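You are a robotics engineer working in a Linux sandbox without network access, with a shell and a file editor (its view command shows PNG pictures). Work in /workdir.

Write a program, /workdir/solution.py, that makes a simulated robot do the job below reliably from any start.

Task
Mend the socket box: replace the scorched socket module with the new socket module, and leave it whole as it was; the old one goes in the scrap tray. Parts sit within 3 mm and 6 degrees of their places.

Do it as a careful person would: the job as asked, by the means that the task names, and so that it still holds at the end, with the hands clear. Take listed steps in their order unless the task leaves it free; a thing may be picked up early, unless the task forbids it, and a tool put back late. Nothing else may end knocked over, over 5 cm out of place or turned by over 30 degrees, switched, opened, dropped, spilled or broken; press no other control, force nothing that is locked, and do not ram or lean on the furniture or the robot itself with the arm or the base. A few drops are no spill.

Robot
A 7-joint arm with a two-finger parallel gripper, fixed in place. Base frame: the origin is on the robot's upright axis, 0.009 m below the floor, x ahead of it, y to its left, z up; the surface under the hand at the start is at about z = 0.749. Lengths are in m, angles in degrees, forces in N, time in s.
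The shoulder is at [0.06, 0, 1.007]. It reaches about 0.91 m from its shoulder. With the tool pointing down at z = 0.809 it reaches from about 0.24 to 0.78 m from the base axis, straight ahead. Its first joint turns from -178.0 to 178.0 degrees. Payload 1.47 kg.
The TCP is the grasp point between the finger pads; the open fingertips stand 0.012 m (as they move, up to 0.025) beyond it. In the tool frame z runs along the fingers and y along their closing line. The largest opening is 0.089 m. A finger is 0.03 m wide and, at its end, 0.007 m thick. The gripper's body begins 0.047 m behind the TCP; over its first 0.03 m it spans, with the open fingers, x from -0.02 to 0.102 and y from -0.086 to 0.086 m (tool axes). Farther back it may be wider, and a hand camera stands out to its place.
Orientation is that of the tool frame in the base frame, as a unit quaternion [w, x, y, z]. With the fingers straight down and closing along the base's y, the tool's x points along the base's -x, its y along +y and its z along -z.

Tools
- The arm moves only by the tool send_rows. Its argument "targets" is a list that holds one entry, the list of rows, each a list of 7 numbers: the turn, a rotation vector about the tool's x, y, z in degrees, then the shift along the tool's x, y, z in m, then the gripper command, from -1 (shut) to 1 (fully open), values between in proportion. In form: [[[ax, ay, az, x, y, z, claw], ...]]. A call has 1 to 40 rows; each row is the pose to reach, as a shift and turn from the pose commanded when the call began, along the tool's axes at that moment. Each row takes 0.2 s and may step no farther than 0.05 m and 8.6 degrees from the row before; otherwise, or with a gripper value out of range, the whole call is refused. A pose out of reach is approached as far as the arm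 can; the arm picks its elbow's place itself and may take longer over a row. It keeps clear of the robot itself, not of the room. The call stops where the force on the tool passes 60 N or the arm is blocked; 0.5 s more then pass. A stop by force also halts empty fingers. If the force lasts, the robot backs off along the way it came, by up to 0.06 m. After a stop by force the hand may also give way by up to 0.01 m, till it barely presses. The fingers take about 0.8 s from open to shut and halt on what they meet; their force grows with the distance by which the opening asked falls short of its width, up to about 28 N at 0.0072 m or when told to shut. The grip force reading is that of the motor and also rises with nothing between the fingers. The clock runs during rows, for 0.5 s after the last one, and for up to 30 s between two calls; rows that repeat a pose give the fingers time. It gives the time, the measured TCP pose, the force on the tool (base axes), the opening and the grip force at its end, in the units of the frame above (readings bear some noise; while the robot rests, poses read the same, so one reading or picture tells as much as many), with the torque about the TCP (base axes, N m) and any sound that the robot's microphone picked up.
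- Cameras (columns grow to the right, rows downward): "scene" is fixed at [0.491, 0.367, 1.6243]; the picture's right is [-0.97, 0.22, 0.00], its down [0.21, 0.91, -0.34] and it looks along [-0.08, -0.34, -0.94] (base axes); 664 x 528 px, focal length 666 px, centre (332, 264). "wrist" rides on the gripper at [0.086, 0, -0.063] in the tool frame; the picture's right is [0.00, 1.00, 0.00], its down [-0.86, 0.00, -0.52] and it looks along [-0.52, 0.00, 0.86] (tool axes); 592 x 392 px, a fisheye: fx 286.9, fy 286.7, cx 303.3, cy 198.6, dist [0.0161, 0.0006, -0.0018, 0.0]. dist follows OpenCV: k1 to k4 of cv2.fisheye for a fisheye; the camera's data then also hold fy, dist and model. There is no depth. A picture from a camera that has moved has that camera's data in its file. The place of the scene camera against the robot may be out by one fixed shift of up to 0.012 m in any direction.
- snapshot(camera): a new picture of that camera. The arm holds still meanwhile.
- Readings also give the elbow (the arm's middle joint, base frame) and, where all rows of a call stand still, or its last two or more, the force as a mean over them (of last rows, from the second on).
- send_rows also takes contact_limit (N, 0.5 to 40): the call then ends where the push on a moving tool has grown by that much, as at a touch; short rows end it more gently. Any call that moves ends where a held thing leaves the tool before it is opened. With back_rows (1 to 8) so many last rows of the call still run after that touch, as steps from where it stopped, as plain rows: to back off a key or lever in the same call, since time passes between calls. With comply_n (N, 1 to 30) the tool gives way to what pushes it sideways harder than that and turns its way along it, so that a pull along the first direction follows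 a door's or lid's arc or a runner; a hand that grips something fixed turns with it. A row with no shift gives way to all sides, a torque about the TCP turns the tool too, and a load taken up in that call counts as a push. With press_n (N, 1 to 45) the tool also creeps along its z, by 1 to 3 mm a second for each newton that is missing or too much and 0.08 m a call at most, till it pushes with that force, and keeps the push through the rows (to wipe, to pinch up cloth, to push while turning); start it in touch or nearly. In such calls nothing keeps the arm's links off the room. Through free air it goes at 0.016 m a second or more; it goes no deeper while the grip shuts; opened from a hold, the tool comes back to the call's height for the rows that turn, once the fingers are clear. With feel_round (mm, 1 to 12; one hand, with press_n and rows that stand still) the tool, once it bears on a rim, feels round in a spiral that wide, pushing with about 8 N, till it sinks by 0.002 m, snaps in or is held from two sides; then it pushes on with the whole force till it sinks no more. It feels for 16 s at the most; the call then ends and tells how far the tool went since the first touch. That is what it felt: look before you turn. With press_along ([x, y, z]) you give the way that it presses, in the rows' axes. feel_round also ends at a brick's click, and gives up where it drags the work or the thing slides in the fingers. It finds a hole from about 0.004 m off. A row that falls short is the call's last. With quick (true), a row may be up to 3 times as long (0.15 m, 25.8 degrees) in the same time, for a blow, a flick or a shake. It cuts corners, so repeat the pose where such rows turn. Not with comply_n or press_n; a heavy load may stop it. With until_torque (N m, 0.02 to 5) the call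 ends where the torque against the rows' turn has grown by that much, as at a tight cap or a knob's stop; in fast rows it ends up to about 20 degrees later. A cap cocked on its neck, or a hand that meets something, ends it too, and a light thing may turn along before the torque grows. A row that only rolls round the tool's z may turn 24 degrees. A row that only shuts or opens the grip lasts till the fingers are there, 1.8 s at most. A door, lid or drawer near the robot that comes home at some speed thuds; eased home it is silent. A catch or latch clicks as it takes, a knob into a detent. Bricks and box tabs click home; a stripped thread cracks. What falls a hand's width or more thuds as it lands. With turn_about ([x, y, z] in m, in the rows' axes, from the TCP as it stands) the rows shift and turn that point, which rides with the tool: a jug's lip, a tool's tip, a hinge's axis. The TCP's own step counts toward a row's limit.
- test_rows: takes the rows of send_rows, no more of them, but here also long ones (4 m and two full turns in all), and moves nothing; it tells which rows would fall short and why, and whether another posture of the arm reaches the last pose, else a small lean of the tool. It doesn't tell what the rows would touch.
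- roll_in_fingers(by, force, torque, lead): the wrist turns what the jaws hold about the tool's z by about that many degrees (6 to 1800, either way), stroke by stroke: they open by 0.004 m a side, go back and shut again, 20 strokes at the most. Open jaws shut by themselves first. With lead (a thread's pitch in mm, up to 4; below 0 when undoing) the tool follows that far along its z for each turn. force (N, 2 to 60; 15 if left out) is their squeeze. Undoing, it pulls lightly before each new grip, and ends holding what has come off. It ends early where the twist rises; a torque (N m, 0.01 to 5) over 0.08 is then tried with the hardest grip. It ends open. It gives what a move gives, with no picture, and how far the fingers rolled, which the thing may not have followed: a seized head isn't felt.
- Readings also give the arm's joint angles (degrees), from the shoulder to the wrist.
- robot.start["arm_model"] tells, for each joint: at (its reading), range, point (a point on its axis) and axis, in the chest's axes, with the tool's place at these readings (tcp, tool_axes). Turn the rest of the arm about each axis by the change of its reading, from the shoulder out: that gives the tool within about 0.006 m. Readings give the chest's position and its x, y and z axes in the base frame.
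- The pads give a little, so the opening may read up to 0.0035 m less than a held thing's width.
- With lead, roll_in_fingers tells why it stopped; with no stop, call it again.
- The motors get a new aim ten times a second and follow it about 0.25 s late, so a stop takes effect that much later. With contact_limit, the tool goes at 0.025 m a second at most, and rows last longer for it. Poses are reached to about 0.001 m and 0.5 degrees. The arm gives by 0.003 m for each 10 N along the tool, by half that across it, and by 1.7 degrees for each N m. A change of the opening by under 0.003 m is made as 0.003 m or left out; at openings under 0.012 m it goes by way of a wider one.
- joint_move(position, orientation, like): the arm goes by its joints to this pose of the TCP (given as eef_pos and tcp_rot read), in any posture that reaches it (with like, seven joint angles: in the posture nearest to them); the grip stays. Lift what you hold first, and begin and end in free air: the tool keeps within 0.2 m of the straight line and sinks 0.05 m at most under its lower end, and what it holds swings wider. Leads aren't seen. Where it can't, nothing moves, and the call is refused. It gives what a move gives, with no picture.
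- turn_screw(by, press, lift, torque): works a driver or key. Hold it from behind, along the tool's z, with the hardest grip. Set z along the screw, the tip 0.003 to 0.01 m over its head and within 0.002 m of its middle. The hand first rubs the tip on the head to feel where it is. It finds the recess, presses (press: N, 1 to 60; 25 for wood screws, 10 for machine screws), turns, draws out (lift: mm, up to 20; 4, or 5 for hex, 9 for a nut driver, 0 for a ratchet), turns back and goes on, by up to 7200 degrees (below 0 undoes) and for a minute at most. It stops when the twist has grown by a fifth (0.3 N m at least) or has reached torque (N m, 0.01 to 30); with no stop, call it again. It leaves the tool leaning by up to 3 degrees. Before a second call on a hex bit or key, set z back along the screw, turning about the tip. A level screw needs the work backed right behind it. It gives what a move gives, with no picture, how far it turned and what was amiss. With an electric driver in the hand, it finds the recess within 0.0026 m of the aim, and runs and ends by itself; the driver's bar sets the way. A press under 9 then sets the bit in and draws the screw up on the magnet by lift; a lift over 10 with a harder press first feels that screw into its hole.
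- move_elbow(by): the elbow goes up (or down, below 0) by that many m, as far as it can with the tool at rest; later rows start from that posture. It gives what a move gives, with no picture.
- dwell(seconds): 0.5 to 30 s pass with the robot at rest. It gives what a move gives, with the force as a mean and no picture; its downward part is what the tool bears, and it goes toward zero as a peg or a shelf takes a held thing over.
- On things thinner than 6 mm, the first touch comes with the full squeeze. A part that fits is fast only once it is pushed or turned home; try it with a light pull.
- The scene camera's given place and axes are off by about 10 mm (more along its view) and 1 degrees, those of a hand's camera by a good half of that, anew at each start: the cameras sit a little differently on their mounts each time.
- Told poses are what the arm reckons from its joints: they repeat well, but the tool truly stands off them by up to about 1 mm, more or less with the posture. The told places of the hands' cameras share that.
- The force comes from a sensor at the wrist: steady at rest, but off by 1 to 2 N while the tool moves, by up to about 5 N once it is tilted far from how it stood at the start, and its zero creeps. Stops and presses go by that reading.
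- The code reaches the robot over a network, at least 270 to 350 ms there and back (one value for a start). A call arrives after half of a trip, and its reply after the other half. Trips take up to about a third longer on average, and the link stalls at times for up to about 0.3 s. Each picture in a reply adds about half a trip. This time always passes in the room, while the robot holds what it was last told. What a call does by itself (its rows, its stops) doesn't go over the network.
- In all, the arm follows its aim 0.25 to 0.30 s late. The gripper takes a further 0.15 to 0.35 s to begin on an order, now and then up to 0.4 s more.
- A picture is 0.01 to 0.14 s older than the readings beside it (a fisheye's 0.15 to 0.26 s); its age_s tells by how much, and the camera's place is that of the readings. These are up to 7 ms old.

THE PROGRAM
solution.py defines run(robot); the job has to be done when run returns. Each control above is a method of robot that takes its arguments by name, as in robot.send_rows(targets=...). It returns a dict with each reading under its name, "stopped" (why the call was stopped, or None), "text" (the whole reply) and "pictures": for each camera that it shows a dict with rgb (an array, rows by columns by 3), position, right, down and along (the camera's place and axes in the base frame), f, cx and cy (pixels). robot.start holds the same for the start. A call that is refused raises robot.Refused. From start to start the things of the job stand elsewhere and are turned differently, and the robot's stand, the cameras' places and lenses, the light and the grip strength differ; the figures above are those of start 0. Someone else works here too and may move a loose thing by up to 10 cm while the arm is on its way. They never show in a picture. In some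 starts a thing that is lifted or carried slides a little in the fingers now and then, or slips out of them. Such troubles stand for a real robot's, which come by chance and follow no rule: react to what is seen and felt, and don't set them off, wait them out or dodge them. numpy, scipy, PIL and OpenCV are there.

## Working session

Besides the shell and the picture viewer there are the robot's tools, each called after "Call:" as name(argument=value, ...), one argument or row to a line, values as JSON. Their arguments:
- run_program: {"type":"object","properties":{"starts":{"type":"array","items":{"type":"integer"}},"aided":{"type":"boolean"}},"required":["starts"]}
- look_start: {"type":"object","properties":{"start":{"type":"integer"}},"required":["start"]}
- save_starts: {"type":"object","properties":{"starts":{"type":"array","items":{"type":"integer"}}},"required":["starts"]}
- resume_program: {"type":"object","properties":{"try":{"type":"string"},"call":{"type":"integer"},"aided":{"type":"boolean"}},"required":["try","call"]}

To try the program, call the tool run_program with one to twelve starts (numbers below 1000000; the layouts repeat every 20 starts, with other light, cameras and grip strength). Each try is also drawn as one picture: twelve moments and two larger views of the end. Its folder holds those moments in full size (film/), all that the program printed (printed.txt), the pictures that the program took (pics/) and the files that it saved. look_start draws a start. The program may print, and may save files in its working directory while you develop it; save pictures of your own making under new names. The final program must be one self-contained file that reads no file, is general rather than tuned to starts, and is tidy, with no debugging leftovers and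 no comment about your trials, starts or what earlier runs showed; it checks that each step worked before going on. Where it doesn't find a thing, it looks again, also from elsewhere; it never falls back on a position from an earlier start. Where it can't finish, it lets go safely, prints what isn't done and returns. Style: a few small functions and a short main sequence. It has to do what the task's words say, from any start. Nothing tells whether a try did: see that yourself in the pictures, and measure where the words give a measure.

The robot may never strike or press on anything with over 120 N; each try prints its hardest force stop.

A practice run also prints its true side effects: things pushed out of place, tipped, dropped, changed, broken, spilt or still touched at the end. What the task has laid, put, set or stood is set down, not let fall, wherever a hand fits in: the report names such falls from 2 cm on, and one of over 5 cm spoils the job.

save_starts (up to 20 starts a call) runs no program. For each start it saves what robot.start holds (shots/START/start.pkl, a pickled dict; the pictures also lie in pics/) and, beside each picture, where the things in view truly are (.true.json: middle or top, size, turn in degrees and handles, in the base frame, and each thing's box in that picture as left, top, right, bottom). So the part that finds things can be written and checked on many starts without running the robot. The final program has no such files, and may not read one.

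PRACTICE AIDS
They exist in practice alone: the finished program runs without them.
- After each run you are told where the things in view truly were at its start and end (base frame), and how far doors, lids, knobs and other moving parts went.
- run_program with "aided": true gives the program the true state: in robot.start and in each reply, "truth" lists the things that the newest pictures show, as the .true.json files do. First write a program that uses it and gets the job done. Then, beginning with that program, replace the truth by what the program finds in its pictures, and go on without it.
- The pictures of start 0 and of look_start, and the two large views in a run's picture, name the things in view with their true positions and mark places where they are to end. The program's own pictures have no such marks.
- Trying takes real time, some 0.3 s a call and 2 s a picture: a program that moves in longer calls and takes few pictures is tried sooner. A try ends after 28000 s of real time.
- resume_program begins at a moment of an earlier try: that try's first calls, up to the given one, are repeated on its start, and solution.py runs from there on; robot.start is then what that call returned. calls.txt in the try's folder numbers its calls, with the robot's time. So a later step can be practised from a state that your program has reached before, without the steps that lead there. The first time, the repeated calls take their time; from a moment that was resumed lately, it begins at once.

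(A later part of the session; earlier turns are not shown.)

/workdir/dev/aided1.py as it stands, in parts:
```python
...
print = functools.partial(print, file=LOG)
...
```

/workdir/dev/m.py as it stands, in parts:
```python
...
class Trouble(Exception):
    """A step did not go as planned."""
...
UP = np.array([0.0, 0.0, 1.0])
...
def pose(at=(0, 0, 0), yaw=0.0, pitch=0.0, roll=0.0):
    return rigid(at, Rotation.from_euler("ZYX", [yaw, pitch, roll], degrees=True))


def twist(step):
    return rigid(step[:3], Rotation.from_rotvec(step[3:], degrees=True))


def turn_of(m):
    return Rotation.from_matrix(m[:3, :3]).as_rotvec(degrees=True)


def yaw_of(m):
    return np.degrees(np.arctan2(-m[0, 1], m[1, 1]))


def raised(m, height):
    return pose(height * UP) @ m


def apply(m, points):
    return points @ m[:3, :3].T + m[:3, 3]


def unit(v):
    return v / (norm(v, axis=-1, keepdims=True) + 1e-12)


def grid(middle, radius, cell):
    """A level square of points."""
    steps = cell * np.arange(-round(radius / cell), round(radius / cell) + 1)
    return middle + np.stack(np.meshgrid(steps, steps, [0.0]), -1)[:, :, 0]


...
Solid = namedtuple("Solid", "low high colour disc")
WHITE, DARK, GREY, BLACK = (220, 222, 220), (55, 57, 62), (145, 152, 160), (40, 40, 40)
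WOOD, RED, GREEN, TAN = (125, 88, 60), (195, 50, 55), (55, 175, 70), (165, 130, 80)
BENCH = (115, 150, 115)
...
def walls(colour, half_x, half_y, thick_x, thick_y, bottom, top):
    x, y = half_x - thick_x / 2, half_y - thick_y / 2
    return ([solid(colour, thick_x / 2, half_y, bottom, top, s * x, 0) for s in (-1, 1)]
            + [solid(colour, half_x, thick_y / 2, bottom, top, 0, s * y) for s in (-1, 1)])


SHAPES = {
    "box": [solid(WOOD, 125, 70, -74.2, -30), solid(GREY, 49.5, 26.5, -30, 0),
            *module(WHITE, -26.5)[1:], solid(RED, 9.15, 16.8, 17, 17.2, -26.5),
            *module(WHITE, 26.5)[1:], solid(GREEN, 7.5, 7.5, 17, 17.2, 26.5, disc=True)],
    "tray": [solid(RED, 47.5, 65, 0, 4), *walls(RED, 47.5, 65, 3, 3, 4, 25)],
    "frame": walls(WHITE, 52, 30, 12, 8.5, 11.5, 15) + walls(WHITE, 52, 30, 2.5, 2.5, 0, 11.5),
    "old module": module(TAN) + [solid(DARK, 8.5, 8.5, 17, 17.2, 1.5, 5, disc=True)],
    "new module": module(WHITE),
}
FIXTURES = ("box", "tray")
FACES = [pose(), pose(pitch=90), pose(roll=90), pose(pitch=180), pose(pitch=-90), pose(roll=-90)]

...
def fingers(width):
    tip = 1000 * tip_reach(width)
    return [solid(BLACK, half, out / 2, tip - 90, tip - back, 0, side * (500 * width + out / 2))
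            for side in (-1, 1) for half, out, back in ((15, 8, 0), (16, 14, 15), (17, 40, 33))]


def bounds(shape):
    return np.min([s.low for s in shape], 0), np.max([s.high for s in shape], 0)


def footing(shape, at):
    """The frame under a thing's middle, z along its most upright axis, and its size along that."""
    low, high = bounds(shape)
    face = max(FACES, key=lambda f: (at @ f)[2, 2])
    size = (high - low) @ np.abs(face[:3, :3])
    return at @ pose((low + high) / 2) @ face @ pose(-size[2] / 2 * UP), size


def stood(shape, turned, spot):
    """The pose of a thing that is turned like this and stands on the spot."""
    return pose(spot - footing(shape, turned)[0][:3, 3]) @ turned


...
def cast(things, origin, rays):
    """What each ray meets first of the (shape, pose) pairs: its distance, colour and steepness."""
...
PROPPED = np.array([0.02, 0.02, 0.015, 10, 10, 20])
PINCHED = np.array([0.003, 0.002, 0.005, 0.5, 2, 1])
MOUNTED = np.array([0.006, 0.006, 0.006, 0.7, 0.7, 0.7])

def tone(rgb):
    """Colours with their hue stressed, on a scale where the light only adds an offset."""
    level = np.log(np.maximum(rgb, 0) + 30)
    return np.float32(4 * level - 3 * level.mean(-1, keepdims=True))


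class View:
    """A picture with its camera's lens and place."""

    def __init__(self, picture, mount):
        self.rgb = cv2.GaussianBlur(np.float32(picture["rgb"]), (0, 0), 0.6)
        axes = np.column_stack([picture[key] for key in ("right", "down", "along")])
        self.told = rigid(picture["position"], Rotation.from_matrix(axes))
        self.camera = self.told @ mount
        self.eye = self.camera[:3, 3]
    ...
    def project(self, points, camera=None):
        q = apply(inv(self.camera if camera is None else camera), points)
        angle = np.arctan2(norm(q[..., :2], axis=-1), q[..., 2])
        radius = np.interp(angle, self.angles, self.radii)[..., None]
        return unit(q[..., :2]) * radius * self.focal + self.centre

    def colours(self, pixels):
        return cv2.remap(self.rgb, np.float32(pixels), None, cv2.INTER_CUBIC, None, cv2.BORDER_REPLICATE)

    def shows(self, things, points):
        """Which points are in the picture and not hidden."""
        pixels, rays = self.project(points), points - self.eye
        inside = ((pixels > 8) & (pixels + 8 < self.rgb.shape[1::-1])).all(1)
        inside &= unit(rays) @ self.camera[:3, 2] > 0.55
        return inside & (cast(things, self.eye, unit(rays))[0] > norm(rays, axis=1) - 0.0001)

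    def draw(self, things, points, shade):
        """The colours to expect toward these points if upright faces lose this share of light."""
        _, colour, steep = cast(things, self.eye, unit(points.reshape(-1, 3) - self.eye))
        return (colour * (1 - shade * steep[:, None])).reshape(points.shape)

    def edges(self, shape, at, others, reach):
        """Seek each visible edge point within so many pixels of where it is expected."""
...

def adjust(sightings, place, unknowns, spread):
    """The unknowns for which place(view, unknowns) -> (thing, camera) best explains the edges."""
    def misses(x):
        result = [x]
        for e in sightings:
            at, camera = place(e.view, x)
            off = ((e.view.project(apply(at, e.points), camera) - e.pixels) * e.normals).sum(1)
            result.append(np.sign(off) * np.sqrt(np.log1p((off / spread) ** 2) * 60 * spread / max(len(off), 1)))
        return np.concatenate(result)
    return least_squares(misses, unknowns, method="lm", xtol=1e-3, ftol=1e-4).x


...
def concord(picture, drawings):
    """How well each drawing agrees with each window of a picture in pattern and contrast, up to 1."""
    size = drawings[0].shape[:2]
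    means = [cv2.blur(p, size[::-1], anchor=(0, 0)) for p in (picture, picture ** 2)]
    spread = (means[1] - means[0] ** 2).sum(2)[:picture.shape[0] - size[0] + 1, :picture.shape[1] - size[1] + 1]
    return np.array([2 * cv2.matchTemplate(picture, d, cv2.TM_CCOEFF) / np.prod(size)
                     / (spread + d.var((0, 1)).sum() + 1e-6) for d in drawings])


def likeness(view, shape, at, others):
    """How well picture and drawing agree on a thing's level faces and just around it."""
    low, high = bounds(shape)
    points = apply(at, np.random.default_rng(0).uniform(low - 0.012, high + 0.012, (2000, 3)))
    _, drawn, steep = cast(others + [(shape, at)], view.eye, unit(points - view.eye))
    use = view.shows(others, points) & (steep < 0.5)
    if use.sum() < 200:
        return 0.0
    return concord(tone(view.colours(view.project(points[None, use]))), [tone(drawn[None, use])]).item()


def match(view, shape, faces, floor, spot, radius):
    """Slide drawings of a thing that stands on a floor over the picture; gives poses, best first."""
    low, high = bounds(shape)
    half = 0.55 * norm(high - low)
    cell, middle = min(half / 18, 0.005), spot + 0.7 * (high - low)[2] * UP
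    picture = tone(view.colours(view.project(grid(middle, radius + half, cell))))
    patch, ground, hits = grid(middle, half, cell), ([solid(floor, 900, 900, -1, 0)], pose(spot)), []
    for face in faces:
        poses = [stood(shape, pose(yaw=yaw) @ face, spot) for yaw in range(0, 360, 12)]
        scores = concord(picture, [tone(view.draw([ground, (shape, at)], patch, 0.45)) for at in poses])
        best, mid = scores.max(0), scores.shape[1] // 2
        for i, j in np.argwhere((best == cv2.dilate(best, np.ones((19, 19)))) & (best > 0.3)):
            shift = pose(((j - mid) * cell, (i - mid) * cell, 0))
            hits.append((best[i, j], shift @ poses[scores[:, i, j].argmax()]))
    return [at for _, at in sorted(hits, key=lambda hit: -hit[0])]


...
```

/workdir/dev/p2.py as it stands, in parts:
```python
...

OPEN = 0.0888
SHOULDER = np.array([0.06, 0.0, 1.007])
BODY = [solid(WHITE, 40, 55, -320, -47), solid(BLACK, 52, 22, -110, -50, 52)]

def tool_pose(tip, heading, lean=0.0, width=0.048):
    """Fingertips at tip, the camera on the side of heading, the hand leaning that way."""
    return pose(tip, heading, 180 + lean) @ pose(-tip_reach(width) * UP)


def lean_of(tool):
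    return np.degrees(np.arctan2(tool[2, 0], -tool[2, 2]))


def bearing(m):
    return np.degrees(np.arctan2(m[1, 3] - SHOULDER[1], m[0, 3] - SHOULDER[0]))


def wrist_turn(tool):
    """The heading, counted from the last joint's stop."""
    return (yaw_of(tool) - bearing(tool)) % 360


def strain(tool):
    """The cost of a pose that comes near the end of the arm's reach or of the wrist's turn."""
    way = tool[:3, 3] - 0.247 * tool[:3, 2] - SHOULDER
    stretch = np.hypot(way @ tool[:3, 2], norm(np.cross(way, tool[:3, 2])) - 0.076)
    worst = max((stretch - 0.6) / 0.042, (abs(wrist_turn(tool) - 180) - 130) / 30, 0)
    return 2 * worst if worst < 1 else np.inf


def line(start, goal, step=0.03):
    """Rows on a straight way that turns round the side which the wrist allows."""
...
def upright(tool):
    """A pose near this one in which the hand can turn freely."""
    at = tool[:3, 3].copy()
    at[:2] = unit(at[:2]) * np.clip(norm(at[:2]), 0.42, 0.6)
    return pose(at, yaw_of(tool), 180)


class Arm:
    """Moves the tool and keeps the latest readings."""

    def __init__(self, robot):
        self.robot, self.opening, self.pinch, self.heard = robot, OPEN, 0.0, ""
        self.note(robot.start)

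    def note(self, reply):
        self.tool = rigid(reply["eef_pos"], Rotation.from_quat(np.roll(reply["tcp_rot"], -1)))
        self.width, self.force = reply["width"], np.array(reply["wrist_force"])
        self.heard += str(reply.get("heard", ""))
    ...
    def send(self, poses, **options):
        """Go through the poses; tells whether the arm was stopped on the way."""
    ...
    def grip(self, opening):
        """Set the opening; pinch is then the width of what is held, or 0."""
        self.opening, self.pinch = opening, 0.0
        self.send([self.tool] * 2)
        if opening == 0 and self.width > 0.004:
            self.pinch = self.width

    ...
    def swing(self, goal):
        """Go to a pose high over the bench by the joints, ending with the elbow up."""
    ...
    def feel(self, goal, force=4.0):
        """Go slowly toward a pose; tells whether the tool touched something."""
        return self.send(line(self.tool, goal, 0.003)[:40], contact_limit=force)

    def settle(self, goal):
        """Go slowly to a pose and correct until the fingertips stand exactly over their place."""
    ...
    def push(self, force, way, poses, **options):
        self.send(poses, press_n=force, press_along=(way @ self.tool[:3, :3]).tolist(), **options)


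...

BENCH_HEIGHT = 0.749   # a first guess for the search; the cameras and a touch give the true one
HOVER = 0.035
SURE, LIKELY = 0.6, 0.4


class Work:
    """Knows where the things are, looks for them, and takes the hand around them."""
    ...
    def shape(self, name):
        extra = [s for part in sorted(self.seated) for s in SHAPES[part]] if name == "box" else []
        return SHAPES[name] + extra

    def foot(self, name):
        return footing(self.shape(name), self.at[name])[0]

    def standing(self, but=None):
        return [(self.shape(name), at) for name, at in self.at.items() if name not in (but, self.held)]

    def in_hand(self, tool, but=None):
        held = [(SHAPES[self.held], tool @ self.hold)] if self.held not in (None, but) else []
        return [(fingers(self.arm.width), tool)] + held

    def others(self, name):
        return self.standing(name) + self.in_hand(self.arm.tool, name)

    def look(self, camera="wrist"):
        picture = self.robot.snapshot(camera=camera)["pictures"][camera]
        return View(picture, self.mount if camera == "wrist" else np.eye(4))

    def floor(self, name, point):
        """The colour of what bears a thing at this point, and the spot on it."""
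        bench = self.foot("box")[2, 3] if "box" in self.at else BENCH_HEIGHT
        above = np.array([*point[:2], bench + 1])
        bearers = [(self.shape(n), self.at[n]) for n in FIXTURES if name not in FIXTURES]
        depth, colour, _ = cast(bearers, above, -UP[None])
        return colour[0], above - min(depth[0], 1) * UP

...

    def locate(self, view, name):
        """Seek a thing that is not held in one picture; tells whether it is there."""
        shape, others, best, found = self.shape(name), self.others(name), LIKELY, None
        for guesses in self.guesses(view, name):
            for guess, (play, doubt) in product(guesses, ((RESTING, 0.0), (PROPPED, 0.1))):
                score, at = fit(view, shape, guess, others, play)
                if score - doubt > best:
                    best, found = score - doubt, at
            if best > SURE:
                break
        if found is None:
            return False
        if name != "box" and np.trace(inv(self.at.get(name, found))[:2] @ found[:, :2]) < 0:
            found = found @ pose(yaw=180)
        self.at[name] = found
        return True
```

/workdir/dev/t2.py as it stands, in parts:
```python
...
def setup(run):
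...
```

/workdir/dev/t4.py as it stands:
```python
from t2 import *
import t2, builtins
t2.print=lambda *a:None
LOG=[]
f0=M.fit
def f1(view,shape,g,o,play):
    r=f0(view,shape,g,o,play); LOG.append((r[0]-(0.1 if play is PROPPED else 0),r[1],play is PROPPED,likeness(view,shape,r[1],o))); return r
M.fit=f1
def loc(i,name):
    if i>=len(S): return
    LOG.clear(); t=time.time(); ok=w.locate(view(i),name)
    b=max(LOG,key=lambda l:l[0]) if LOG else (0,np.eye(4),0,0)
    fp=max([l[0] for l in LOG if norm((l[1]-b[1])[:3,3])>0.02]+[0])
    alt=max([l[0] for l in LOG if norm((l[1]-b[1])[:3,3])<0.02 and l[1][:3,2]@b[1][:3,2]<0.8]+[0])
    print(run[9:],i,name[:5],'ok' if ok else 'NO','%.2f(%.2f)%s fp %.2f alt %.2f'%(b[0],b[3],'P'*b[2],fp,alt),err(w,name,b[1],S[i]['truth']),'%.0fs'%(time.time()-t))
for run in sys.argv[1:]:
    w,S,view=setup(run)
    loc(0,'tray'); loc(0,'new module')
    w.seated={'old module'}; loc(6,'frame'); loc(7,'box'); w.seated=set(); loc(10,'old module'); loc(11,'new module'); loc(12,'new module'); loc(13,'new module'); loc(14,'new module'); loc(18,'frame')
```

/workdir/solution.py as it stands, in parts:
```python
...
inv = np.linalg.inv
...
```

```bash
cd /workdir && python3 - <<'E'
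s=open('dev/p1.py').read()
a=s.index('def tone('); b=s.index('class View')
s=s[:a]+'''def tone(rgb):
    """Colours with their hue stressed over their brightness."""
    return np.float32(4 * rgb - 3 * rgb.mean(-1, keepdims=True))


'''+s[b:]
s=s.replace('+ 1e-6) for d in drawings','+ 1) for d in drawings')
open('dev/p1.py','w').write(s)
E
cat dev/p1.py dev/p2.py > dev/m.py; export OMP_NUM_THREADS=1; (python3 dev/t4.py 013_start{0,1,2,9} > /tmp/a.txt 2>&1 &  python3 dev/t4.py 013_start{3,4,11,12} > /tmp/b.txt 2>&1; wait); cat /tmp/a.txt /tmp/b.txt | sort -s -n -k2,2 | sed 's/, / /g'
```

```text
0 0 tray ok 0.61(0.90) fp 0.00 alt 0.00 d[-0.5 0.8 -1.1] y-0.0 t0.1 0s
0 0 new m ok 0.63(0.72) fp 0.45 alt 0.01 d[85.2 151.2 55.4] y-2.9 t0.1 4s
1 0 tray ok 0.57(0.80) fp 0.00 alt 0.00 d[-0.2 0.1 -0.8] y0.6 t0.1 0s
1 0 new m ok 0.85(0.89) fp 0.49 alt 0.19 d[0.6 0.0 0.6] y-0.5 t-0.1 4s
2 0 tray ok 0.60(0.86) fp 0.00 alt 0.00 d[-0.5 1.4 -1.1] y-0.0 t0.1 0s
2 0 new m ok 0.91(0.91) fp 0.62 alt 0.35 d[-0.4 1.0 -0.3] y-1.1 t-0.1 3s
9 0 tray ok 0.61(0.89) fp 0.00 alt 0.00 d[-3.4 1.3 -1.8] y0.5 t0.1 0s
9 0 new m ok 0.86(0.86) fp 0.31 alt 0.70 d[2.1 3.0 -0.8] y-1.3 t-0.1 2s
3 0 tray ok 0.48(0.79) fp 0.00 alt 0.00 d[-2.8 -1.5 -1.9] y1.5 t0.1 0s
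3 0 new m ok 0.60(0.81) fp 0.45 alt 0.23 d[3.1 -3.0 0.1] y1.2 t0.0 5s
4 0 tray ok 0.61(0.86) fp 0.00 alt 0.00 d[1.6 -0.4 -0.6] y-0.1 t0.1 0s
4 0 new m NO 0.39(0.76) fp 0.28 alt 0.05 d[105.0 176.5 56.0] y-35.0 t0.1 6s
11 0 tray ok 0.60(0.87) fp 0.00 alt 0.00 d[-2.5 -2.0 -1.9] y1.3 t0.1 0s
11 0 new m ok 0.69(0.82)P fp 0.00 alt 0.41 d[1.0 -5.7 -4.4] y0.1 t12.9 2s
12 0 tray ok 0.49(0.70)P fp 0.00 alt 0.00 d[-5.2 6.4 -12.2] y-0.1 t3.0 0s
12 0 new m ok 0.77(0.86) fp 0.42 alt 0.42 d[0.6 1.0 -0.5] y1.5 t-0.1 3s
0 6 frame ok 0.73(0.77) fp 0.29 alt 0.22 d[-0.8 0.7 -0.4] y-0.3 t0.0 1s
1 6 frame ok 0.73(0.86) fp 0.09 alt 0.30 d[1.4 0.3 0.4] y0.3 t0.1 1s
2 6 frame ok 0.78(0.87) fp 0.04 alt 0.31 d[-0.2 -0.3 -0.6] y-0.1 t0.1 1s
9 6 frame ok 0.73(0.85) fp 0.31 alt 0.23 d[-1.8 0.6 -0.1] y0.5 t0.0 1s
3 6 frame ok 0.72(0.85) fp 0.07 alt 0.33 d[0.3 -0.1 -0.2] y0.5 t0.0 1s
4 6 frame ok 0.74(0.83) fp 0.00 alt 0.27 d[0.6 -0.4 0.3] y-0.2 t0.2 1s
11 6 frame ok 0.73(0.86) fp 0.12 alt 0.32 d[-0.8 -0.7 0.3] y0.8 t0.1 1s
12 6 frame ok 0.70(0.82) fp 0.00 alt 0.29 d[-0.7 -0.6 0.8] y0.5 t0.0 1s
0 7 box ok 0.70(0.75) fp 0.00 alt 0.00 d[-0.6 1.0 -0.1] y-0.2 t0.2 0s
1 7 box ok 0.61(0.69) fp 0.00 alt 0.00 d[1.0 0.1 -0.1] y0.3 t0.2 0s
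2 7 box ok 0.69(0.77) fp 0.00 alt 0.00 d[-0.1 0.5 0.4] y-0.1 t0.1 0s
9 7 box ok 0.66(0.75) fp 0.00 alt 0.00 d[0.2 1.4 -0.5] y0.4 t0.1 0s
3 7 box ok 0.58(0.73) fp 0.17 alt 0.00 d[1.0 -0.4 0.2] y1.1 t0.2 2s
4 7 box ok 0.66(0.71) fp 0.00 alt 0.00 d[0.1 0.1 0.9] y0.1 t0.1 0s
11 7 box ok 0.65(0.71) fp 0.00 alt 0.00 d[0.2 0.2 -0.6] y0.8 t0.2 0s
12 7 box ok 0.65(0.70) fp 0.00 alt 0.00 d[0.1 0.0 0.1] y0.3 t0.1 0s
0 10 old m ok 0.67(0.70) fp 0.00 alt 0.31 d[-0.2 0.8 -0.1] y1.1 t0.1 2s
1 10 old m ok 0.52(0.60) fp 0.39 alt 0.21 d[0.5 0.1 -0.7] y0.5 t0.2 5s
2 10 old m ok 0.58(0.70) fp 0.38 alt 0.33 d[-0.1 0.5 -0.7] y0.5 t0.1 6s
9 10 old m ok 0.55(0.61) fp 0.40 alt 0.23 d[-0.8 1.5 -2.4] y0.8 t0.2 6s
3 10 old m NO 0.40(0.50) fp 0.37 alt 0.16 d[1.8 -0.8 -1.0] y1.3 t0.1 5s
4 10 old m ok 0.53(0.64)P fp 0.37 alt 0.21 d[0.3 -1.5 -1.7] y-1.3 t8.3 7s
11 10 old m ok 0.54(0.62) fp 0.28 alt 0.31 d[0.5 -0.1 -2.5] y0.9 t0.2 6s
12 10 old m NO 0.38(0.52) fp 0.25 alt 0.23 d[0.6 -0.4 -3.9] y0.8 t0.1 5s
0 11 new m ok 0.82(0.88) fp 0.11 alt 0.32 d[-0.7 0.5 -1.2] y-0.2 t0.2 2s
1 11 new m ok 0.88(0.91) fp 0.00 alt 0.00 d[-0.4 -0.5 -0.7] y-0.0 t-0.1 0s
2 11 new m ok 0.84(0.89) fp 0.00 alt 0.00 d[-0.0 1.6 -0.9] y-0.8 t0.0 0s
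9 11 new m ok 0.76(0.85) fp 0.00 alt 0.00 d[-0.5 1.6 -1.4] y1.2 t0.0 0s
3 11 new m ok 0.74(0.84) fp 0.00 alt 0.00 d[0.7 0.1 -0.8] y0.9 t-0.0 0s
4 11 new m ok 0.80(0.87) fp 0.00 alt 0.51 d[1.2 -0.4 -0.6] y-0.6 t-0.1 1s
11 11 new m ok 0.78(0.85) fp 0.15 alt 0.22 d[0.6 -1.2 -0.5] y1.2 t0.1 1s
12 11 new m ok 0.78(0.84) fp 0.00 alt 0.00 d[0.1 0.4 -0.8] y0.0 t-0.1 0s
0 12 new m ok 0.86(0.87) fp 0.00 alt 0.00 d[-0.8 0.6 -1.4] y-0.3 t0.3 0s
1 12 new m ok 0.64(0.88) fp 0.00 alt 0.00 d[-1.4 -0.2 -1.5] y-0.7 t-0.2 0s
2 12 new m ok 0.84(0.90) fp 0.00 alt 0.00 d[0.0 1.3 -0.5] y-0.4 t0.2 0s
9 12 new m ok 0.69(0.84) fp 0.13 alt 0.31 d[9.1 0.5 -1.8] y-69.3 t-0.1 2s
3 12 new m ok 0.60(0.84) fp 0.00 alt 0.00 d[0.5 0.3 -1.4] y1.2 t-0.1 0s
4 12 new m ok 0.68(0.87) fp 0.00 alt 0.00 d[0.6 0.5 -1.1] y0.3 t-0.2 0s
11 12 new m ok 0.71(0.84) fp 0.00 alt 0.00 d[0.1 -0.9 -0.5] y1.2 t0.1 0s
12 12 new m ok 0.79(0.81) fp 0.09 alt 0.21 d[1.6 -2.7 -1.9] y24.1 t-0.0 2s
0 13 new m ok 0.80(0.83) fp 0.00 alt 0.08 d[-0.4 1.2 -1.6] y-0.3 t0.2 2s
1 13 new m ok 0.85(0.86) fp 0.00 alt 0.30 d[0.0 0.7 -0.2] y0.5 t0.1 2s
2 13 new m ok 0.85(0.85) fp 0.00 alt 0.45 d[-0.1 0.4 -0.4] y-0.5 t0.3 2s
9 13 new m ok 0.42(0.76) fp 0.42 alt 0.15 d[-95.7 176.6 44.3] y18.8 t-0.0 6s
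3 13 new m ok 0.77(0.82) fp 0.30 alt 0.44 d[-0.9 -1.8 -1.2] y0.5 t0.4 1s
4 13 new m ok 0.84(0.85) fp 0.29 alt 0.40 d[1.2 0.1 -0.3] y-0.5 t0.0 1s
11 13 new m ok 0.85(0.87) fp 0.09 alt 0.44 d[-0.4 -0.6 -1.2] y0.7 t0.4 2s
12 13 new m ok 0.83(0.88) fp 0.73 alt 0.00 d[3.6 1.8 -2.2] y-1.5 t-0.0 0s
0 14 new m ok 0.73(0.76) fp 0.46 alt 0.26 d[-1.0 -0.1 -0.9] y0.1 t0.1 1s
1 14 new m ok 0.83(0.86) fp 0.08 alt 0.35 d[0.8 -0.4 -0.4] y-0.1 t0.1 1s
2 14 new m ok 0.85(0.88) fp 0.45 alt 0.36 d[0.5 0.7 0.0] y0.3 t0.2 1s
3 14 new m ok 0.83(0.85) fp 0.04 alt 0.36 d[0.4 -0.4 -0.3] y1.0 t0.1 1s
4 14 new m ok 0.80(0.85) fp 0.11 alt 0.24 d[1.0 -0.9 0.6] y-0.6 t0.1 1s
11 14 new m ok 0.85(0.88) fp 0.00 alt 0.36 d[-0.1 -0.5 -0.4] y0.6 t0.2 1s
0 18 frame ok 0.57(0.71) fp 0.07 alt 0.00 d[-1.1 0.7 -1.3] y-0.3 t0.2 3s
1 18 frame ok 0.58(0.76) fp 0.08 alt 0.16 d[1.0 0.2 0.1] y0.2 t0.1 2s
2 18 frame ok 0.70(0.84) fp 0.00 alt 0.17 d[5.7 0.6 -0.4] y3.4 t0.0 1s
3 18 frame ok 0.67(0.82) fp 0.00 alt 0.00 d[0.3 0.5 0.0] y0.6 t0.0 0s
4 18 frame ok 0.60(0.77) fp 0.00 alt 0.00 d[0.9 -0.1 0.3] y-0.2 t0.1 0s
11 18 frame ok 0.62(0.80) fp 0.00 alt 0.00 d[0.1 -0.6 0.1] y0.8 t0.2 0s
```

```bash
cd /workdir && python3 - <<'E'
s=open('dev/p1.py').read()
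a=s.index('def likeness('); b=s.index('def match(')
s=s[:a]+'''def likeness(view, shape, at, others):
    """The correlation between what picture and drawing add to the other things, on level faces."""
    low, high = bounds(shape)
    points = apply(at, np.random.default_rng(0).uniform(low - 0.012, high + 0.012, (2000, 3)))
    _, drawn, steep = cast(others + [(shape, at)], view.eye, unit(points - view.eye))
    use = view.shows(others, points) & (steep < 0.5)
    if use.sum() < 200:
        return 0.0
    without = view.draw(others, points[use], 0)
    added = [tone(c - without) for c in (view.colours(view.project(points[None, use]))[0], drawn[use])]
    return float(np.vdot(*(unit((c - c.mean(0)).ravel()) for c in added)))


'''+s[b:]
open('dev/p1.py','w').write(s)
s=open('dev/p2.py').read()
a=s.index('    def floor('); b=s.index('    def locate(')
s=s[:a]+'''    def floor(self, point, bearers=FIXTURES):
        """The colour of the surface below a point, and the spot on it."""
        bench = self.foot("box")[2, 3] if "box" in self.at else BENCH_HEIGHT
        above = np.array([*point[:2], bench + 1])
        depth, colour, _ = cast([(self.shape(name), self.at[name]) for name in bearers], above, -UP[None])
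        return colour[0], above - min(depth[0], 1) * UP

    def guesses(self, view, name):
        """Sets of poses to try: where the thing was, around there, then all over the picture."""
        faces, bearers = (FACES[:1], ()) if name in FIXTURES else (FACES[:4], FIXTURES)

        def around(point, radius, bearers=bearers):
            return match(view, self.shape(name), faces, *self.floor(point, bearers), radius)
        if name in self.at:
            yield [self.at[name]]
            yield around(self.at[name][:3, 3], 0.04)[:4]
        tried = []
        for hit in around(view.eye, 1.1 * (view.eye[2] - BENCH_HEIGHT), ()):
            if len(tried) < 5 and all(norm(hit[:3, 3] - point) > 0.04 for point in tried):
                tried.append(hit[:3, 3])
                yield around(hit[:3, 3], 0.03)[:4]
        if bearers:
            yield around(self.at["tray"][:3, 3], 0.06)[:4]
            yield around(apply(self.at["box"], np.array([0, -0.05, 0])), 0.14)[:4]

'''+s[b:]
open('dev/p2.py','w').write(s)
E
cat dev/p1.py dev/p2.py > dev/m.py
cat > dev/t6.py <<'E'
from t2 import *
import t2,collections
t2.print=lambda *a:None
C=collections.defaultdict(list)
for s in (0,1,2,3,4,9,11,12):
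    w,S,view=setup(f'013_start{s}'); v=view(0); w.locate(v,'tray')
    pickle.dump((w.at,w.mount),open(f'/tmp/cal{s}.pkl','wb'))
    for i in (0,7):
        if i==7: w.seated={'old module'}
        v=view(i); P=grid(w.at['box'][:3,3],0.25,0.003).reshape(-1,3); P=P[v.shows([],P)]
        d,c,st=cast(w.others('x'),v.eye,unit(P-v.eye)); I=v.colours(v.project(P[None]))[0]
        for col in np.unique(c,axis=0): C[tuple(col.astype(int).tolist())].append(np.median(I[(c==col).all(1)&((st<.5)|(col[0]==40))],0))
for k,v in C.items(): print(k,np.nanmean(v,0).round(),np.nanstd(v,0).round())
E
OMP_NUM_THREADS=1 python3 dev/t6.py 2>/dev/null
```

```text
(40, 40, 40) [45. 48. 46.] [11. 11. 12.]
(55, 57, 62) [48. 42. 38.] [15. 15. 15.]
(55, 175, 70) [ 68. 179.  97.] [19. 30. 22.]
(115, 150, 115) [120. 146. 121.] [21. 23. 18.]
(125, 88, 60) [125. 101.  80.] [16. 13.  8.]
(145, 152, 160) [151. 157. 154.] [22. 24. 28.]
(165, 130, 80) [137. 117.  89.] [21. 18. 13.]
(195, 50, 55) [175.  76.  68.] [24. 14. 16.]
(220, 222, 220) [214. 218. 216.] [24. 23. 22.]
```

```bash
cd /workdir && python3 - <<'E'
s=open('dev/p1.py').read()
s=s.replace('(220, 222, 220), (55, 57, 62), (145, 152, 160), (40, 40, 40)','(215, 218, 216), (55, 57, 60), (150, 155, 157), (42, 44, 43)')
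s=s.replace('(125, 88, 60), (195, 50, 55), (55, 175, 70), (165, 130, 80)','(125, 98, 75), (178, 68, 64), (65, 178, 92), (148, 122, 85)').replace('(115, 150, 115)','(120, 147, 120)')
s=s.replace('[pose(), pose(pitch=90), pose(roll=90), pose(pitch=180), pose(pitch=-90), pose(roll=-90)]','[pose(), pose(pitch=-90), pose(roll=90), pose(pitch=180), pose(pitch=90), pose(roll=-90)]')
open('dev/p1.py','w').write(s)
s=open('dev/p2.py').read()
s=s.replace('the camera on the side of heading, the hand leaning that way','the hand leaning toward heading, its camera on the other side').replace('HOVER = 0.035','HOVER = 0.04')
s=s.replace('''

class Arm:''','''

def lookout(point):
    """A pose from which the wrist camera looks down on a point of the bench."""
    tip = unit(point[:2]) * np.clip(norm(point[:2]) - 0.04, 0.4, 0.74)
    return tool_pose([*tip, BENCH_HEIGHT + 0.23], bearing(pose(point)) + 180, 25)


def clearance(things, points):
    """The least distance between points and (shape, pose) pairs."""
    gaps = [1.0]
    for shape, at in things:
        local = np.ascontiguousarray(apply(inv(at), points).T)
        gaps += [norm(local - local.clip(s.low[:, None], s.high[:, None]), axis=0).min(initial=1) for s in shape]
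    return min(gaps)


class Arm:''')
s=s.replace("BENCH_HEIGHT = 0.749   # a first guess for the search; the cameras and a touch give the true one\n","")
s=s.replace("OPEN = 0.0888\n","OPEN = 0.0888\nBENCH_HEIGHT = 0.749   # only a first guess; the cameras and a touch give the true one\n")
s=s.replace('''    def guesses(self, view, name):''','''    def guesses(self, view, name):''')
s+='''
    def find(self, name, view=None):
        """Look for a thing, if need be from other places; gives the view that shows it."""
        points = [apply(self.at["box"], np.array([x, y, 0])) for x, y in LOOKOUTS]
        last = [self.at[name][:3, 3]] if name in self.at else []
        view = view or self.look()
        for point in last + points:
            if self.locate(view, name):
                return view
            self.arm.opening = 0.0 if self.held else OPEN
            self.travel(lookout(point))
            view = self.look()
        raise Trouble(f"the {name} is not to be seen")

    def sight_held(self):
        """Measure the held part and the box in one picture."""
        view, shape, at = self.look(), SHAPES[self.held], self.arm.tool @ self.hold
        score, at = max((fit(view, shape, raised(at, -slid), self.others(self.held), PINCHED)
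                         for slid in (0.0, 0.006)), key=lambda found: found[0])
        if score > LIKELY:
            self.hold = inv(self.arm.tool) @ at
        if not self.locate(view, "box"):
            raise Trouble("the box is not to be seen")

    def obstacles(self, but=None):
        """Points all over the tops of the things."""
        things, sky = self.standing(but), self.at["box"][:3, 3] + 20 * UP
        rays = unit(grid(self.foot("box")[:3, 3], 0.36, 0.004).reshape(-1, 3) - sky)
        depth = cast(things, sky, rays)[0]
        return sky + rays[depth < np.inf] * depth[depth < np.inf, None]

    def travel(self, goal):
        """Go up as far as needed to clear everything, across, and down to the goal."""
        start, points = self.arm.tool, self.obstacles()
        turning = abs(wrist_turn(goal) - wrist_turn(start)) > 70
        for level in max(start[2, 3], goal[2, 3]) + np.arange(0, 0.15, 0.02):
            first, last = (raised(m, level - m[2, 3]) for m in (start, goal))
            stops = [first, upright(first), upright(last), last] if turning else [first, last]
            swept = [thing for a, b in zip(stops, stops[1:]) for m in line(a, b, 0.015)
                     for thing in self.in_hand(m) + [(BODY, m)]]
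            if clearance(swept, points) > (0.04 if turning else 0.015):
                break
        for before, stop in zip([start] + stops, stops + [goal]):
            if not np.allclose(before, stop, atol=0.005):
                self.arm.move(stop)

    def hover(self, name, tool):
        """Go over a tool pose at a thing and look at the thing again; gives the corrected pose."""
        offset = inv(self.at[name]) @ tool
        self.travel(raised(tool, HOVER))
        view = self.find(name)
        if name == "new module" and self.at[name][2, 2] > 0.9:
            self.at[name] = max(self.at[name], self.at[name] @ pose(yaw=180), key=view.earth_slot)
        off = inv(self.arm.tool) @ raised(self.at[name] @ offset, HOVER)
        if norm(off[:3, 3]) > 0.01 or norm(turn_of(off)) > 10:
            raise Trouble(f"the {name} is not where it was")
        return self.at[name] @ offset
'''
s=s.replace("SURE, LIKELY = 0.6, 0.4\n","SURE, LIKELY = 0.6, 0.4\nLOOKOUTS = ((0.15, -0.15), (0.15, 0.1), (-0.15, 0.1), (-0.15, -0.15), (0.0, -0.2), (0.0, 0.0))\n")
open('dev/p2.py','w').write(s)
s=open('dev/p1.py').read()
s=s.replace('''

def adjust(''','''
    def earth_slot(self, at):
        """How plainly a module at this pose shows its straight slot where it belongs."""
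        spots = np.array([[(x, y, 0.017) for x in (0.0055, 0.008)] for y in np.linspace(-0.003, 0.003, 13)])
        light = self.colours(self.project(apply(at, spots))).mean((1, 2))
        return min(light[0], light[-1]) - light[3:-3].min()


def adjust(''')
open('dev/p1.py','w').write(s)
E
cat > dev/p3.py <<'E'


# ---------------------------------------------------------------- getting to know the bench

def spot_box(work):
    """Find the box roughly, moving the arm about if it is not in sight."""
    views = [View(work.robot.start["pictures"][camera], np.eye(4)) for camera in ("wrist", "scene")]
    for angle in (15, 55, -25, -60):
        if any(work.locate(view, "box") for view in views):
            return
        work.arm.swing(lookout(pose(yaw=angle)[:3, 0] * 0.5))
        views = [work.look(), work.look("scene")]
    raise Trouble("the box is not to be seen")


def calibrate(work, sightings, height=None):
    """Work out the box's pose and how the wrist camera sits, from the edges in several views."""
    x, y, z = work.at["box"][:3, 3]
    box = pose((x, y, height or z), yaw_of(work.at["box"]))
    play = np.array([0.02, 0.02, 0.0001 if height else 0.02, 0.1, 0.1, 20])

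    def place(view, x):
        return box @ twist(x[:6] * play), view.told @ twist(x[6:] * MOUNTED)
    best = adjust(sightings, place, adjust(sightings, place, np.zeros(12), 5), 1)
    work.at["box"], work.mount = box @ twist(best[:6] * play), twist(best[6:] * MOUNTED)


def measure_box(work):
    """Look at the box from several sides and touch its top."""
    arm, sightings = work.arm, []
    arm.swing(lookout(work.at["box"][:3, 3]))
    for heading, lean in ((-90, 40), (0, 0), (180, 0), (-90, 0)):
        view = work.find("box")
        shape, others = work.shape("box"), work.others("box")
        sightings.append(view.edges(shape, fit(view, shape, work.at["box"], others, PROPPED)[1], others, 2))
        calibrate(work, sightings)
        arm.move(work.at["box"] @ tool_pose((0, 0, 0.045), heading, lean))
    top = work.at["box"] @ MODULE.press
    arm.grip(0.0)
    if not arm.feel(raised(top, -0.008)) or (arm.tool - top)[2, 3] > 0.008:
        raise Trouble("the box is not where it was seen")
    calibrate(work, sightings, (work.at["box"] + arm.tool - top)[2, 3])
    arm.move(raised(top, HOVER))


def odd_spots(work, view):
    """The points around the box that show neither bare bench nor a known thing."""
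    points = grid(work.foot("box")[:3, 3], 0.45, 0.004)
    seen = view.shows(work.others(None), points.reshape(-1, 3)).reshape(points.shape[:2])
    hue = unit(view.colours(view.project(points)) + 10)
    odd = seen & (norm(hue - np.median(hue[seen], 0), axis=2) > 0.075)
    odd = cv2.morphologyEx(np.uint8(odd), cv2.MORPH_OPEN, np.ones((3, 3)))
    return points[::2, ::2][odd[::2, ::2] > 0]


def survey(work):
    spot_box(work)
    measure_box(work)
    work.arm.opening = OPEN
    work.travel(lookout(apply(work.at["box"], np.array([0.04, -0.05, 0]))))
    view = work.find("tray")
    work.find("new module", view)
    work.clutter = odd_spots(work, view)


# ---------------------------------------------------------------- choosing grips and places

# How a part is handled at its seat: the tool's pose on it and its width there; the heights over
# the seat at which it is still free and at which it has gone in; the pose and opening to press it.
Part = namedtuple("Part", "grip width free entered press spread")
FRAME = Part(tool_pose((0, 0, 0.002), 0, 0, 0.06), 0.06, 0.008, 0.0038,
             tool_pose((0, 0, 0.015), 0, 0, 0.047), 0.047)
# Only a corner of each finger fits on a module without pinching its neighbours.
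MODULE = Part(tool_pose((-0.0093, 0, 0.0108), 0, 35), 0.048, 0.02, 0.0148,
              tool_pose((0, 0, 0.017), -90, 0, 0.0), 0.0)
PARTS = {"frame": FRAME, "old module": MODULE, "new module": MODULE}
Move = namedtuple("Move", "cost tool width place target")


def awkwardness(work, tool, width, points, floor):
    """The cost of a tool pose by the arm's reach and by what stands near the open hand."""
    hand = [(fingers(width + 0.012) + BODY, tool)]
    lowest = tool[2, 3] + min(np.minimum(s.low * tool[2, :3], s.high * tool[2, :3]).sum() for s in hand[0][0])
    if strain(tool) == np.inf or lowest < floor + 0.003:
        return np.inf
    gap = clearance(hand, points[points[:, 2] > floor + 0.003])
    low, tall = (clearance(hand, work.clutter + height * UP) < 0.004 for height in (0.012, 0.1))
    return strain(tool) + max(12 - 1000 * gap, 0) + 15 * low + tall if gap > 0.0015 else np.inf


def grips(work, name):
    """Ways to pinch a part as it lies: (cost, tool pose, width, whether it suits the seat)."""
    at, part = work.at.get(name, work.at["box"]), PARTS[name]
    if at[2, 2] > 0.9:
        yield from ((0, at @ pose(yaw=turn) @ part.grip, part.width, True) for turn in (0, 180))
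    if name in work.seated:
        return
    pieces = [SHAPES[name]] + ([[bar] for bar in walls(WHITE, 52, 30, 12, 8.5, 0, 15)] if part is FRAME else [])
    for piece, turn, lean, back in product(pieces, range(0, 360, 90), (0, 15, 30, 55), (0, 0.006)):
        foot, size = footing(piece, at)
        width = size[0 if turn % 180 else 1]
        height = max(0.0035 + 0.015 * np.sin(np.radians(lean)), size[2] / 2 - 0.006)
        tool = foot @ tool_pose(height * UP, turn, lean, min(width, OPEN)) @ pose(-back * UP)
        local = inv(work.at["box"]) @ tool
        room_to_lean = local[1, 3] < -0.1 and abs(local[1, 1]) > 0.9
        if width < 0.07 and (lean < 45 or room_to_lean):
            yield 1 + lean / 20 + 500 * back + 100 * abs(width - part.width), tool, width, False


def free_spots(work, name, points):
    """Spots of bare bench between the robot and the box, with their costs."""
    points, liked = np.vstack([points, work.clutter])[:, :2], -0.2 if name == "frame" else 0.02
    spots = []
    for x, y in product(np.arange(-0.22, 0.23, 0.04), (-0.165, -0.2)):
        spot = apply(work.foot("box"), np.array([x, y, 0]))
        room = norm(points - spot[:2], axis=1).min()
        spots.append((10 * abs(x - liked) - 10 * y + 200 * max(0.09 - room, 0), spot))
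    return sorted(spots, key=lambda spot: spot[0])[:5]


def targets(work, name, hold, spot):
    """Poses for a held part on a spot, square to the box, which leave the hand pointing down."""
    box = work.at["box"]
    for face, turn in product(FACES, range(0, 360, 90)):
        turned = pose(yaw=yaw_of(box) + turn) @ face
        tool = turned @ inv(hold)
        if abs(tool[:3, 1] @ box[:3, 1]) > 0.9 and -38 < lean_of(tool) < 52:
            yield stood(SHAPES[name], turned, spot)


def moves(work, name, goal):
    """Ways to take a part to its goal, or to the bench for a better grip, with their costs."""
    points, tool_now, box = work.obstacles(name), work.arm.tool, work.at["box"]
    places = [("bench", *spot) for spot in free_spots(work, name, points)]
    places += [("tray", 0, work.floor(work.at["tray"][:3, 3])[1])] * (goal == "tray")
    at = tool_now @ work.hold if work.held else work.at.get(name, box)
    floor = footing(SHAPES[name], at)[0][2, 3]
    for cost, tool, width, suits in [(0, tool_now, work.arm.pinch, False)] if work.held else grips(work, name):
        lying = not work.held and name not in work.seated
        cost += awkwardness(work, tool, width, points, floor) if lying else min(strain(tool), 50)
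        cost += abs(wrist_turn(tool) - wrist_turn(tool_now)) / 200
        hold = inv(tool) @ at
        options = [(strain(raised(box @ inv(hold), 0.06)), "box", box)] * (suits and goal == "box")
        for place, extra, spot in places if cost < np.inf else ():
            for target in targets(work, name, hold, spot):
                still_to_do = 0 if place == goal else 20 * (2 - target[2, 2])
                options.append((extra + still_to_do + awkwardness(work, target @ inv(hold), width, points, spot[2]),
                                place, target))
        for extra, place, target in options:
            turning = abs(wrist_turn(target @ inv(hold)) - wrist_turn(tool)) / 150
            yield Move(cost + extra + turning, tool, width, place, target)


# ---------------------------------------------------------------- handling the parts

def rock_loose(arm, seat):
    """Rock a gripped part out of the box, pulling with less than the block's weight."""
    start, pivot, pull = arm.tool, raised(seat, -0.005), 7.0
    for axis in np.eye(6)[[4, 3] * 8]:
        tilts = (1.5, 3, 3, 1.5, 0, -1.5, -3, -3, -1.5, 0)
        arm.push(pull, UP, [pivot @ twist(tilt * axis) @ inv(pivot) @ arm.tool for tilt in tilts])
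        pull += 0.25
        if (arm.tool - start)[2, 3] > 0.017:
            if arm.force[2] > -4:
                return True
            arm.feel(start)
            pull *= 0.7
    return False


def pick(work, name, move):
    arm, host = work.arm, "box" if name in work.seated else name
    arm.opening = move.width + 0.012
    tool = work.hover(host, move.tool)
    arm.move(raised(tool, 0.8 * HOVER))
    if not arm.settle(tool) and (arm.tool - tool)[2, 3] > 0.003:
        raise Trouble(f"the fingers met something beside the {name}")
    arm.grip(0.0)
    work.held, work.hold = name, inv(arm.tool) @ work.at[host]
    work.seated.discard(name)
    if abs(arm.pinch - move.width) > 0.005 or (host == "box" and not rock_loose(arm, work.at["box"])):
        release(work)
        raise Trouble(f"the {name} did not come up")
    arm.move(raised(tool, HOVER))


def release(work):
    """Open the fingers, rise, and note where the part was left."""
    arm, name = work.arm, work.held
    work.at[name], work.held = arm.tool @ work.hold, None
    arm.grip(min(arm.width + 0.014, OPEN))
    arm.move(raised(arm.tool, HOVER))


def set_down(work, name, move):
    arm, tool = work.arm, move.target @ inv(work.hold)
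    if move.place == "tray":
        tool = raised(work.hover("tray", raised(tool, 0.05)), -0.05)
    work.travel(raised(tool, HOVER))
    if not arm.feel(raised(tool, -0.015), 3) or (arm.tool - tool)[2, 3] > 0.014:
        raise Trouble(f"the {name} found no level footing")
    release(work)


def insert(work, name):
    """Lower the held part into its seat by sight, trying a little aside where it catches."""
    arm, part = work.arm, PARTS[name]

    def over_seat(x, y, height):
        return work.at["box"] @ pose((x, y, height)) @ inv(work.hold)
    work.travel(over_seat(0, 0, HOVER))
    work.sight_held()
    arm.feel(over_seat(0, 0, part.free + 0.002))
    for x, y in 0.0007 * np.array([(0, 0), (0, 0), (1, 0), (-1, 0), (0, 1), (0, -1), *product((2, -2), (0, 1, -1))]):
        work.sight_held()
        arm.settle(over_seat(x, y, part.free))
        arm.feel(over_seat(x, y, -0.002))
        if (arm.tool - over_seat(x, y, part.entered))[2, 3] < 0:
            release(work)
            work.seat(name)
            return
        arm.move(raised(arm.tool, 0.004))
    raise Trouble(f"the {name} does not go in")


def recover(work, name):
    """After a setback: get clear, and find the part again if it fell."""
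    if work.held and not work.arm.pinch:
        release(work)
        work.find(name)
        off = inv(work.at["box"]) @ work.at[name]
        if norm(off[:2, 3]) < 0.003 and off[2, 3] < PARTS[name].entered and norm(turn_of(off)) < 12:
            work.seat(name)
    elif work.arm.tool[2, 3] < work.at["box"][2, 3] + 0.1:
        work.arm.move(raised(work.arm.tool, HOVER))


def bring(work, name, goal):
    """Take a part to the "bench", the "tray" or the "box", with as many grips as that needs."""
    setbacks, rng = 0, np.random.default_rng(0)
    for _ in range(16):
        try:
            if goal == "box" and name in work.seated:
                return
            ways = [move for move in moves(work, name, goal) if move.cost < np.inf]
            if not ways:
                raise Trouble(f"there is no way to take the {name} to the {goal}")
            move = min(ways, key=lambda way: way.cost + rng.uniform(0, max(setbacks - 1, 0)))
            if not work.held:
                pick(work, name, move)
            if move.place == "box":
                insert(work, name)
            else:
                set_down(work, name, move)
            if move.place == goal:
                return
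        except Trouble as trouble:
            print(f"Trying again: {trouble}.")
            setbacks += 1
            recover(work, name)
    raise Trouble(f"the {name} could not be taken to the {goal}")


def press_home(work, name):
    """Press a part down with the fingertips; tells whether it snapped in and lies level."""
    arm, part = work.arm, PARTS[name]
    arm.opening = part.spread
    tool = work.hover("box", min((work.at["box"] @ pose(yaw=turn) @ part.press for turn in (0, 180)),
                                 key=lambda m: strain(m) + abs(wrist_turn(m) - wrist_turn(arm.tool))))
    arm.settle(raised(tool, part.free))
    arm.feel(raised(tool, -0.003))
    if (arm.tool - tool)[2, 3] < part.entered:
        for force in (12, 22, 32, 40, 45, 45):
            arm.push(force, -UP, [arm.tool] * 6, comply_n=2)
            if "snap" in arm.heard:
                break
        arm.push(1, -UP, [arm.tool] * 6, comply_n=2)
    proud = (arm.tool - tool)[2, 3]
    arm.move(raised(tool, HOVER))
    return "snap" in arm.heard and abs(proud) < 0.002


def install(work, name):
    for attempt in range(3):
        if attempt:
            bring(work, name, "bench")
        work.arm.heard = ""
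        bring(work, name, "box")
        if press_home(work, name):
            return
    raise Trouble(f"the {name} does not snap in")


def scrap(work, name):
    for _ in range(3):
        bring(work, name, "tray")
        work.find(name)
        if (np.abs((inv(work.at["tray"]) @ work.foot(name))[:3, 3]) < (0.04, 0.055, 0.02)).all():
            return
    raise Trouble(f"the {name} does not stay in the tray")


def withdraw(work):
    """Set down whatever is still held, and lift the hand clear."""
    if work.held:
        try:
            bring(work, work.held, "bench")
        except Trouble:
            if work.held:
                work.arm.feel(raised(work.arm.tool, -0.12))
                release(work)
    work.arm.send(line(work.arm.tool, raised(work.arm.tool, 0.08)))


def run(robot):
    work = Work(robot)
    steps = [("find the things", lambda: survey(work)),
             ("take the cover frame off", lambda: bring(work, "frame", "bench")),
             ("put the scorched module in the scrap tray", lambda: scrap(work, "old module")),
             ("fit the new module", lambda: install(work, "new module")),
             ("put the cover frame back", lambda: install(work, "frame"))]
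    try:
        while steps:
            steps[0][1]()
            steps.pop(0)
        print("The socket box is mended.")
    except (Trouble, robot.Refused) as trouble:
        print(f"Stopped: {trouble}. Not done: {'; '.join(text for text, _ in steps)}.")
    withdraw(work)
E
python3 - <<'E'
s=open('/workdir/dev/p2.py').read()
s=s.replace('''    def foot(self, name):''','''    def seat(self, name):
        """From now on the part counts as a piece of the box."""
        self.seated.add(name)
        del self.at[name]

    def foot(self, name):''')
open('/workdir/dev/p2.py','w').write(s)
E
cat > dev/debug.py <<'E'


# ======== development recorder ========
import io, pickle, builtins, time, traceback
_LOG, _SHOTS, _W, _N = io.StringIO(), [], [], [0]
def _log(*a): builtins.print(*a, file=_LOG)
def print(*a): _log('PRINT', *a); builtins.print(*a)
def _p(m): return '%s y%.1f tilt%.1f' % (np.round(m[:3, 3] * 1000, 1).tolist(), yaw_of(m), np.degrees(np.arccos(np.clip(m[2, 2], -1, 1))))
def _d(m): return '%s %s' % (np.round(m[:3, 3] * 1000, 2).tolist(), np.round(turn_of(m), 2).tolist())
class _Rec:
    def __init__(s, r): s.r, s.start, s.Refused, s.t = r, r.start, r.Refused, 0
    def __getattr__(s, n):
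        def f(**k):
            _N[0] += 1
            rep = getattr(s.r, n)(**k); w = _W[0]
            if n == 'snapshot':
                _SHOTS.append(dict(rep['pictures'][k['camera']], tool=w.arm.tool, width=w.arm.width, at=dict(w.at), mount=w.mount, seated=set(w.seated), held=w.held, hold=w.hold, clutter=w.clutter, call=_N[0], truth={t['name']: t for t in rep.get('truth') or []}))
                _log('  #%d shot %d' % (_N[0], len(_SHOTS) - 1))
            elif n == 'test_rows':
                if 'would fall short' in rep: _log('  #%d SHORT' % _N[0], rep['text'][:200])
            else:
                s.t = rep['clock']
                extra = [(a, b) for a, b in rep.items() if a == 'heard' or 'out of reach' in a]
                _log('  #%d t%.0f' % (_N[0], s.t), {a: b for a, b in k.items() if a in ('press_n', 'contact_limit')} or '', rep['eef_pos'], 'F', rep['wrist_force'], 'M', rep['moment'], 'w', rep['width'], (rep['stopped'] or '').replace('the force on the tool changed by as much as was asked', 'touch')[:60].split(';')[0], extra or '', 'elbow %.2f' % rep['elbow'][2])
            return rep
        return f
def _wrap(owner, name, after=None, before=None):
    d = globals() if owner is None else None
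    f = d[name] if d else getattr(owner, name)
    def g(*a, **k):
        if before: _log(before(*a, **k))
        r = f(*a, **k)
        if after: _log(after(r, *a, **k))
        return r
    if d: d[name] = g
    else: setattr(owner, name, g)
_FITS = []
_fit = fit
def fit(*a):
    r = _fit(*a); _FITS.append(r[0] - 0.1 * (a[4] is PROPPED)); return r
def _fits():
    r = 'best %.2f of %d first %s' % (max(_FITS + [0]), len(_FITS), np.round(_FITS[:4], 2).tolist()); _FITS.clear(); return r
_wrap(Work, '__init__', lambda r, w, *a: _W.append(w) or '')
_wrap(Work, 'locate', lambda r, w, v, n: 'LOCATE %s %s %s %s' % (n, r, _fits(), _p(w.at[n]) if r else ''))
_wrap(Work, 'sight_held', lambda r, w: 'SIGHT %s in box %s | change of hold %s' % (w.held, _d(inv(w.at['box']) @ w.arm.tool @ w.hold), _d(inv(_SHOTS[-1]['hold']) @ w.hold)))
_wrap(Arm, 'settle', lambda r, a, g: 'SETTLE %s %s' % (r, np.round(((a.tool - g) @ [0, 0, 0.023, 1])[:3] * 1000, 2).tolist()))
_wrap(Arm, 'feel', lambda r, a, g, *x: '    feel %s %s' % (r, np.round(((a.tool - g) @ [0, 0, 0.023, 1])[:3] * 1000, 2).tolist()))
_wrap(None, 'calibrate', lambda r, w, *a: 'CALIB %s mount %s' % (_p(w.at['box']), _d(w.mount)))
_wrap(None, 'pick', before=lambda w, n, m: 'PICK %s cost %.1f lean %.0f turn %.0f w %.3f -> %s %s' % (n, m.cost, lean_of(m.tool), wrist_turn(m.tool), m.width, m.place, _p(inv(w.at['box']) @ m.target)))
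_wrap(None, 'insert', before=lambda w, n: 'INSERT ' + n)
_wrap(None, 'set_down', before=lambda w, n, m: 'SETDOWN ' + n)
_wrap(None, 'press_home', lambda r, w, n: 'PRESSED %s %s' % (n, r), lambda w, n: 'PRESS ' + n)
_run = run
def run(robot):
    t = time.process_time()
    try:
        _run(_Rec(robot))
    except Exception:
        _log(traceback.format_exc()); raise
    finally:
        _log('CPU %.0f' % (time.process_time() - t))
        pickle.dump(_SHOTS, open('shots.pkl', 'wb')); open('log.txt', 'w').write(_LOG.getvalue())
E
cat dev/p1.py dev/p2.py dev/p3.py > dev/m.py; cat dev/m.py dev/debug.py > solution.py; python3 -c "import solution"; wc -l dev/m.py
```

```text
925 dev/m.py
```

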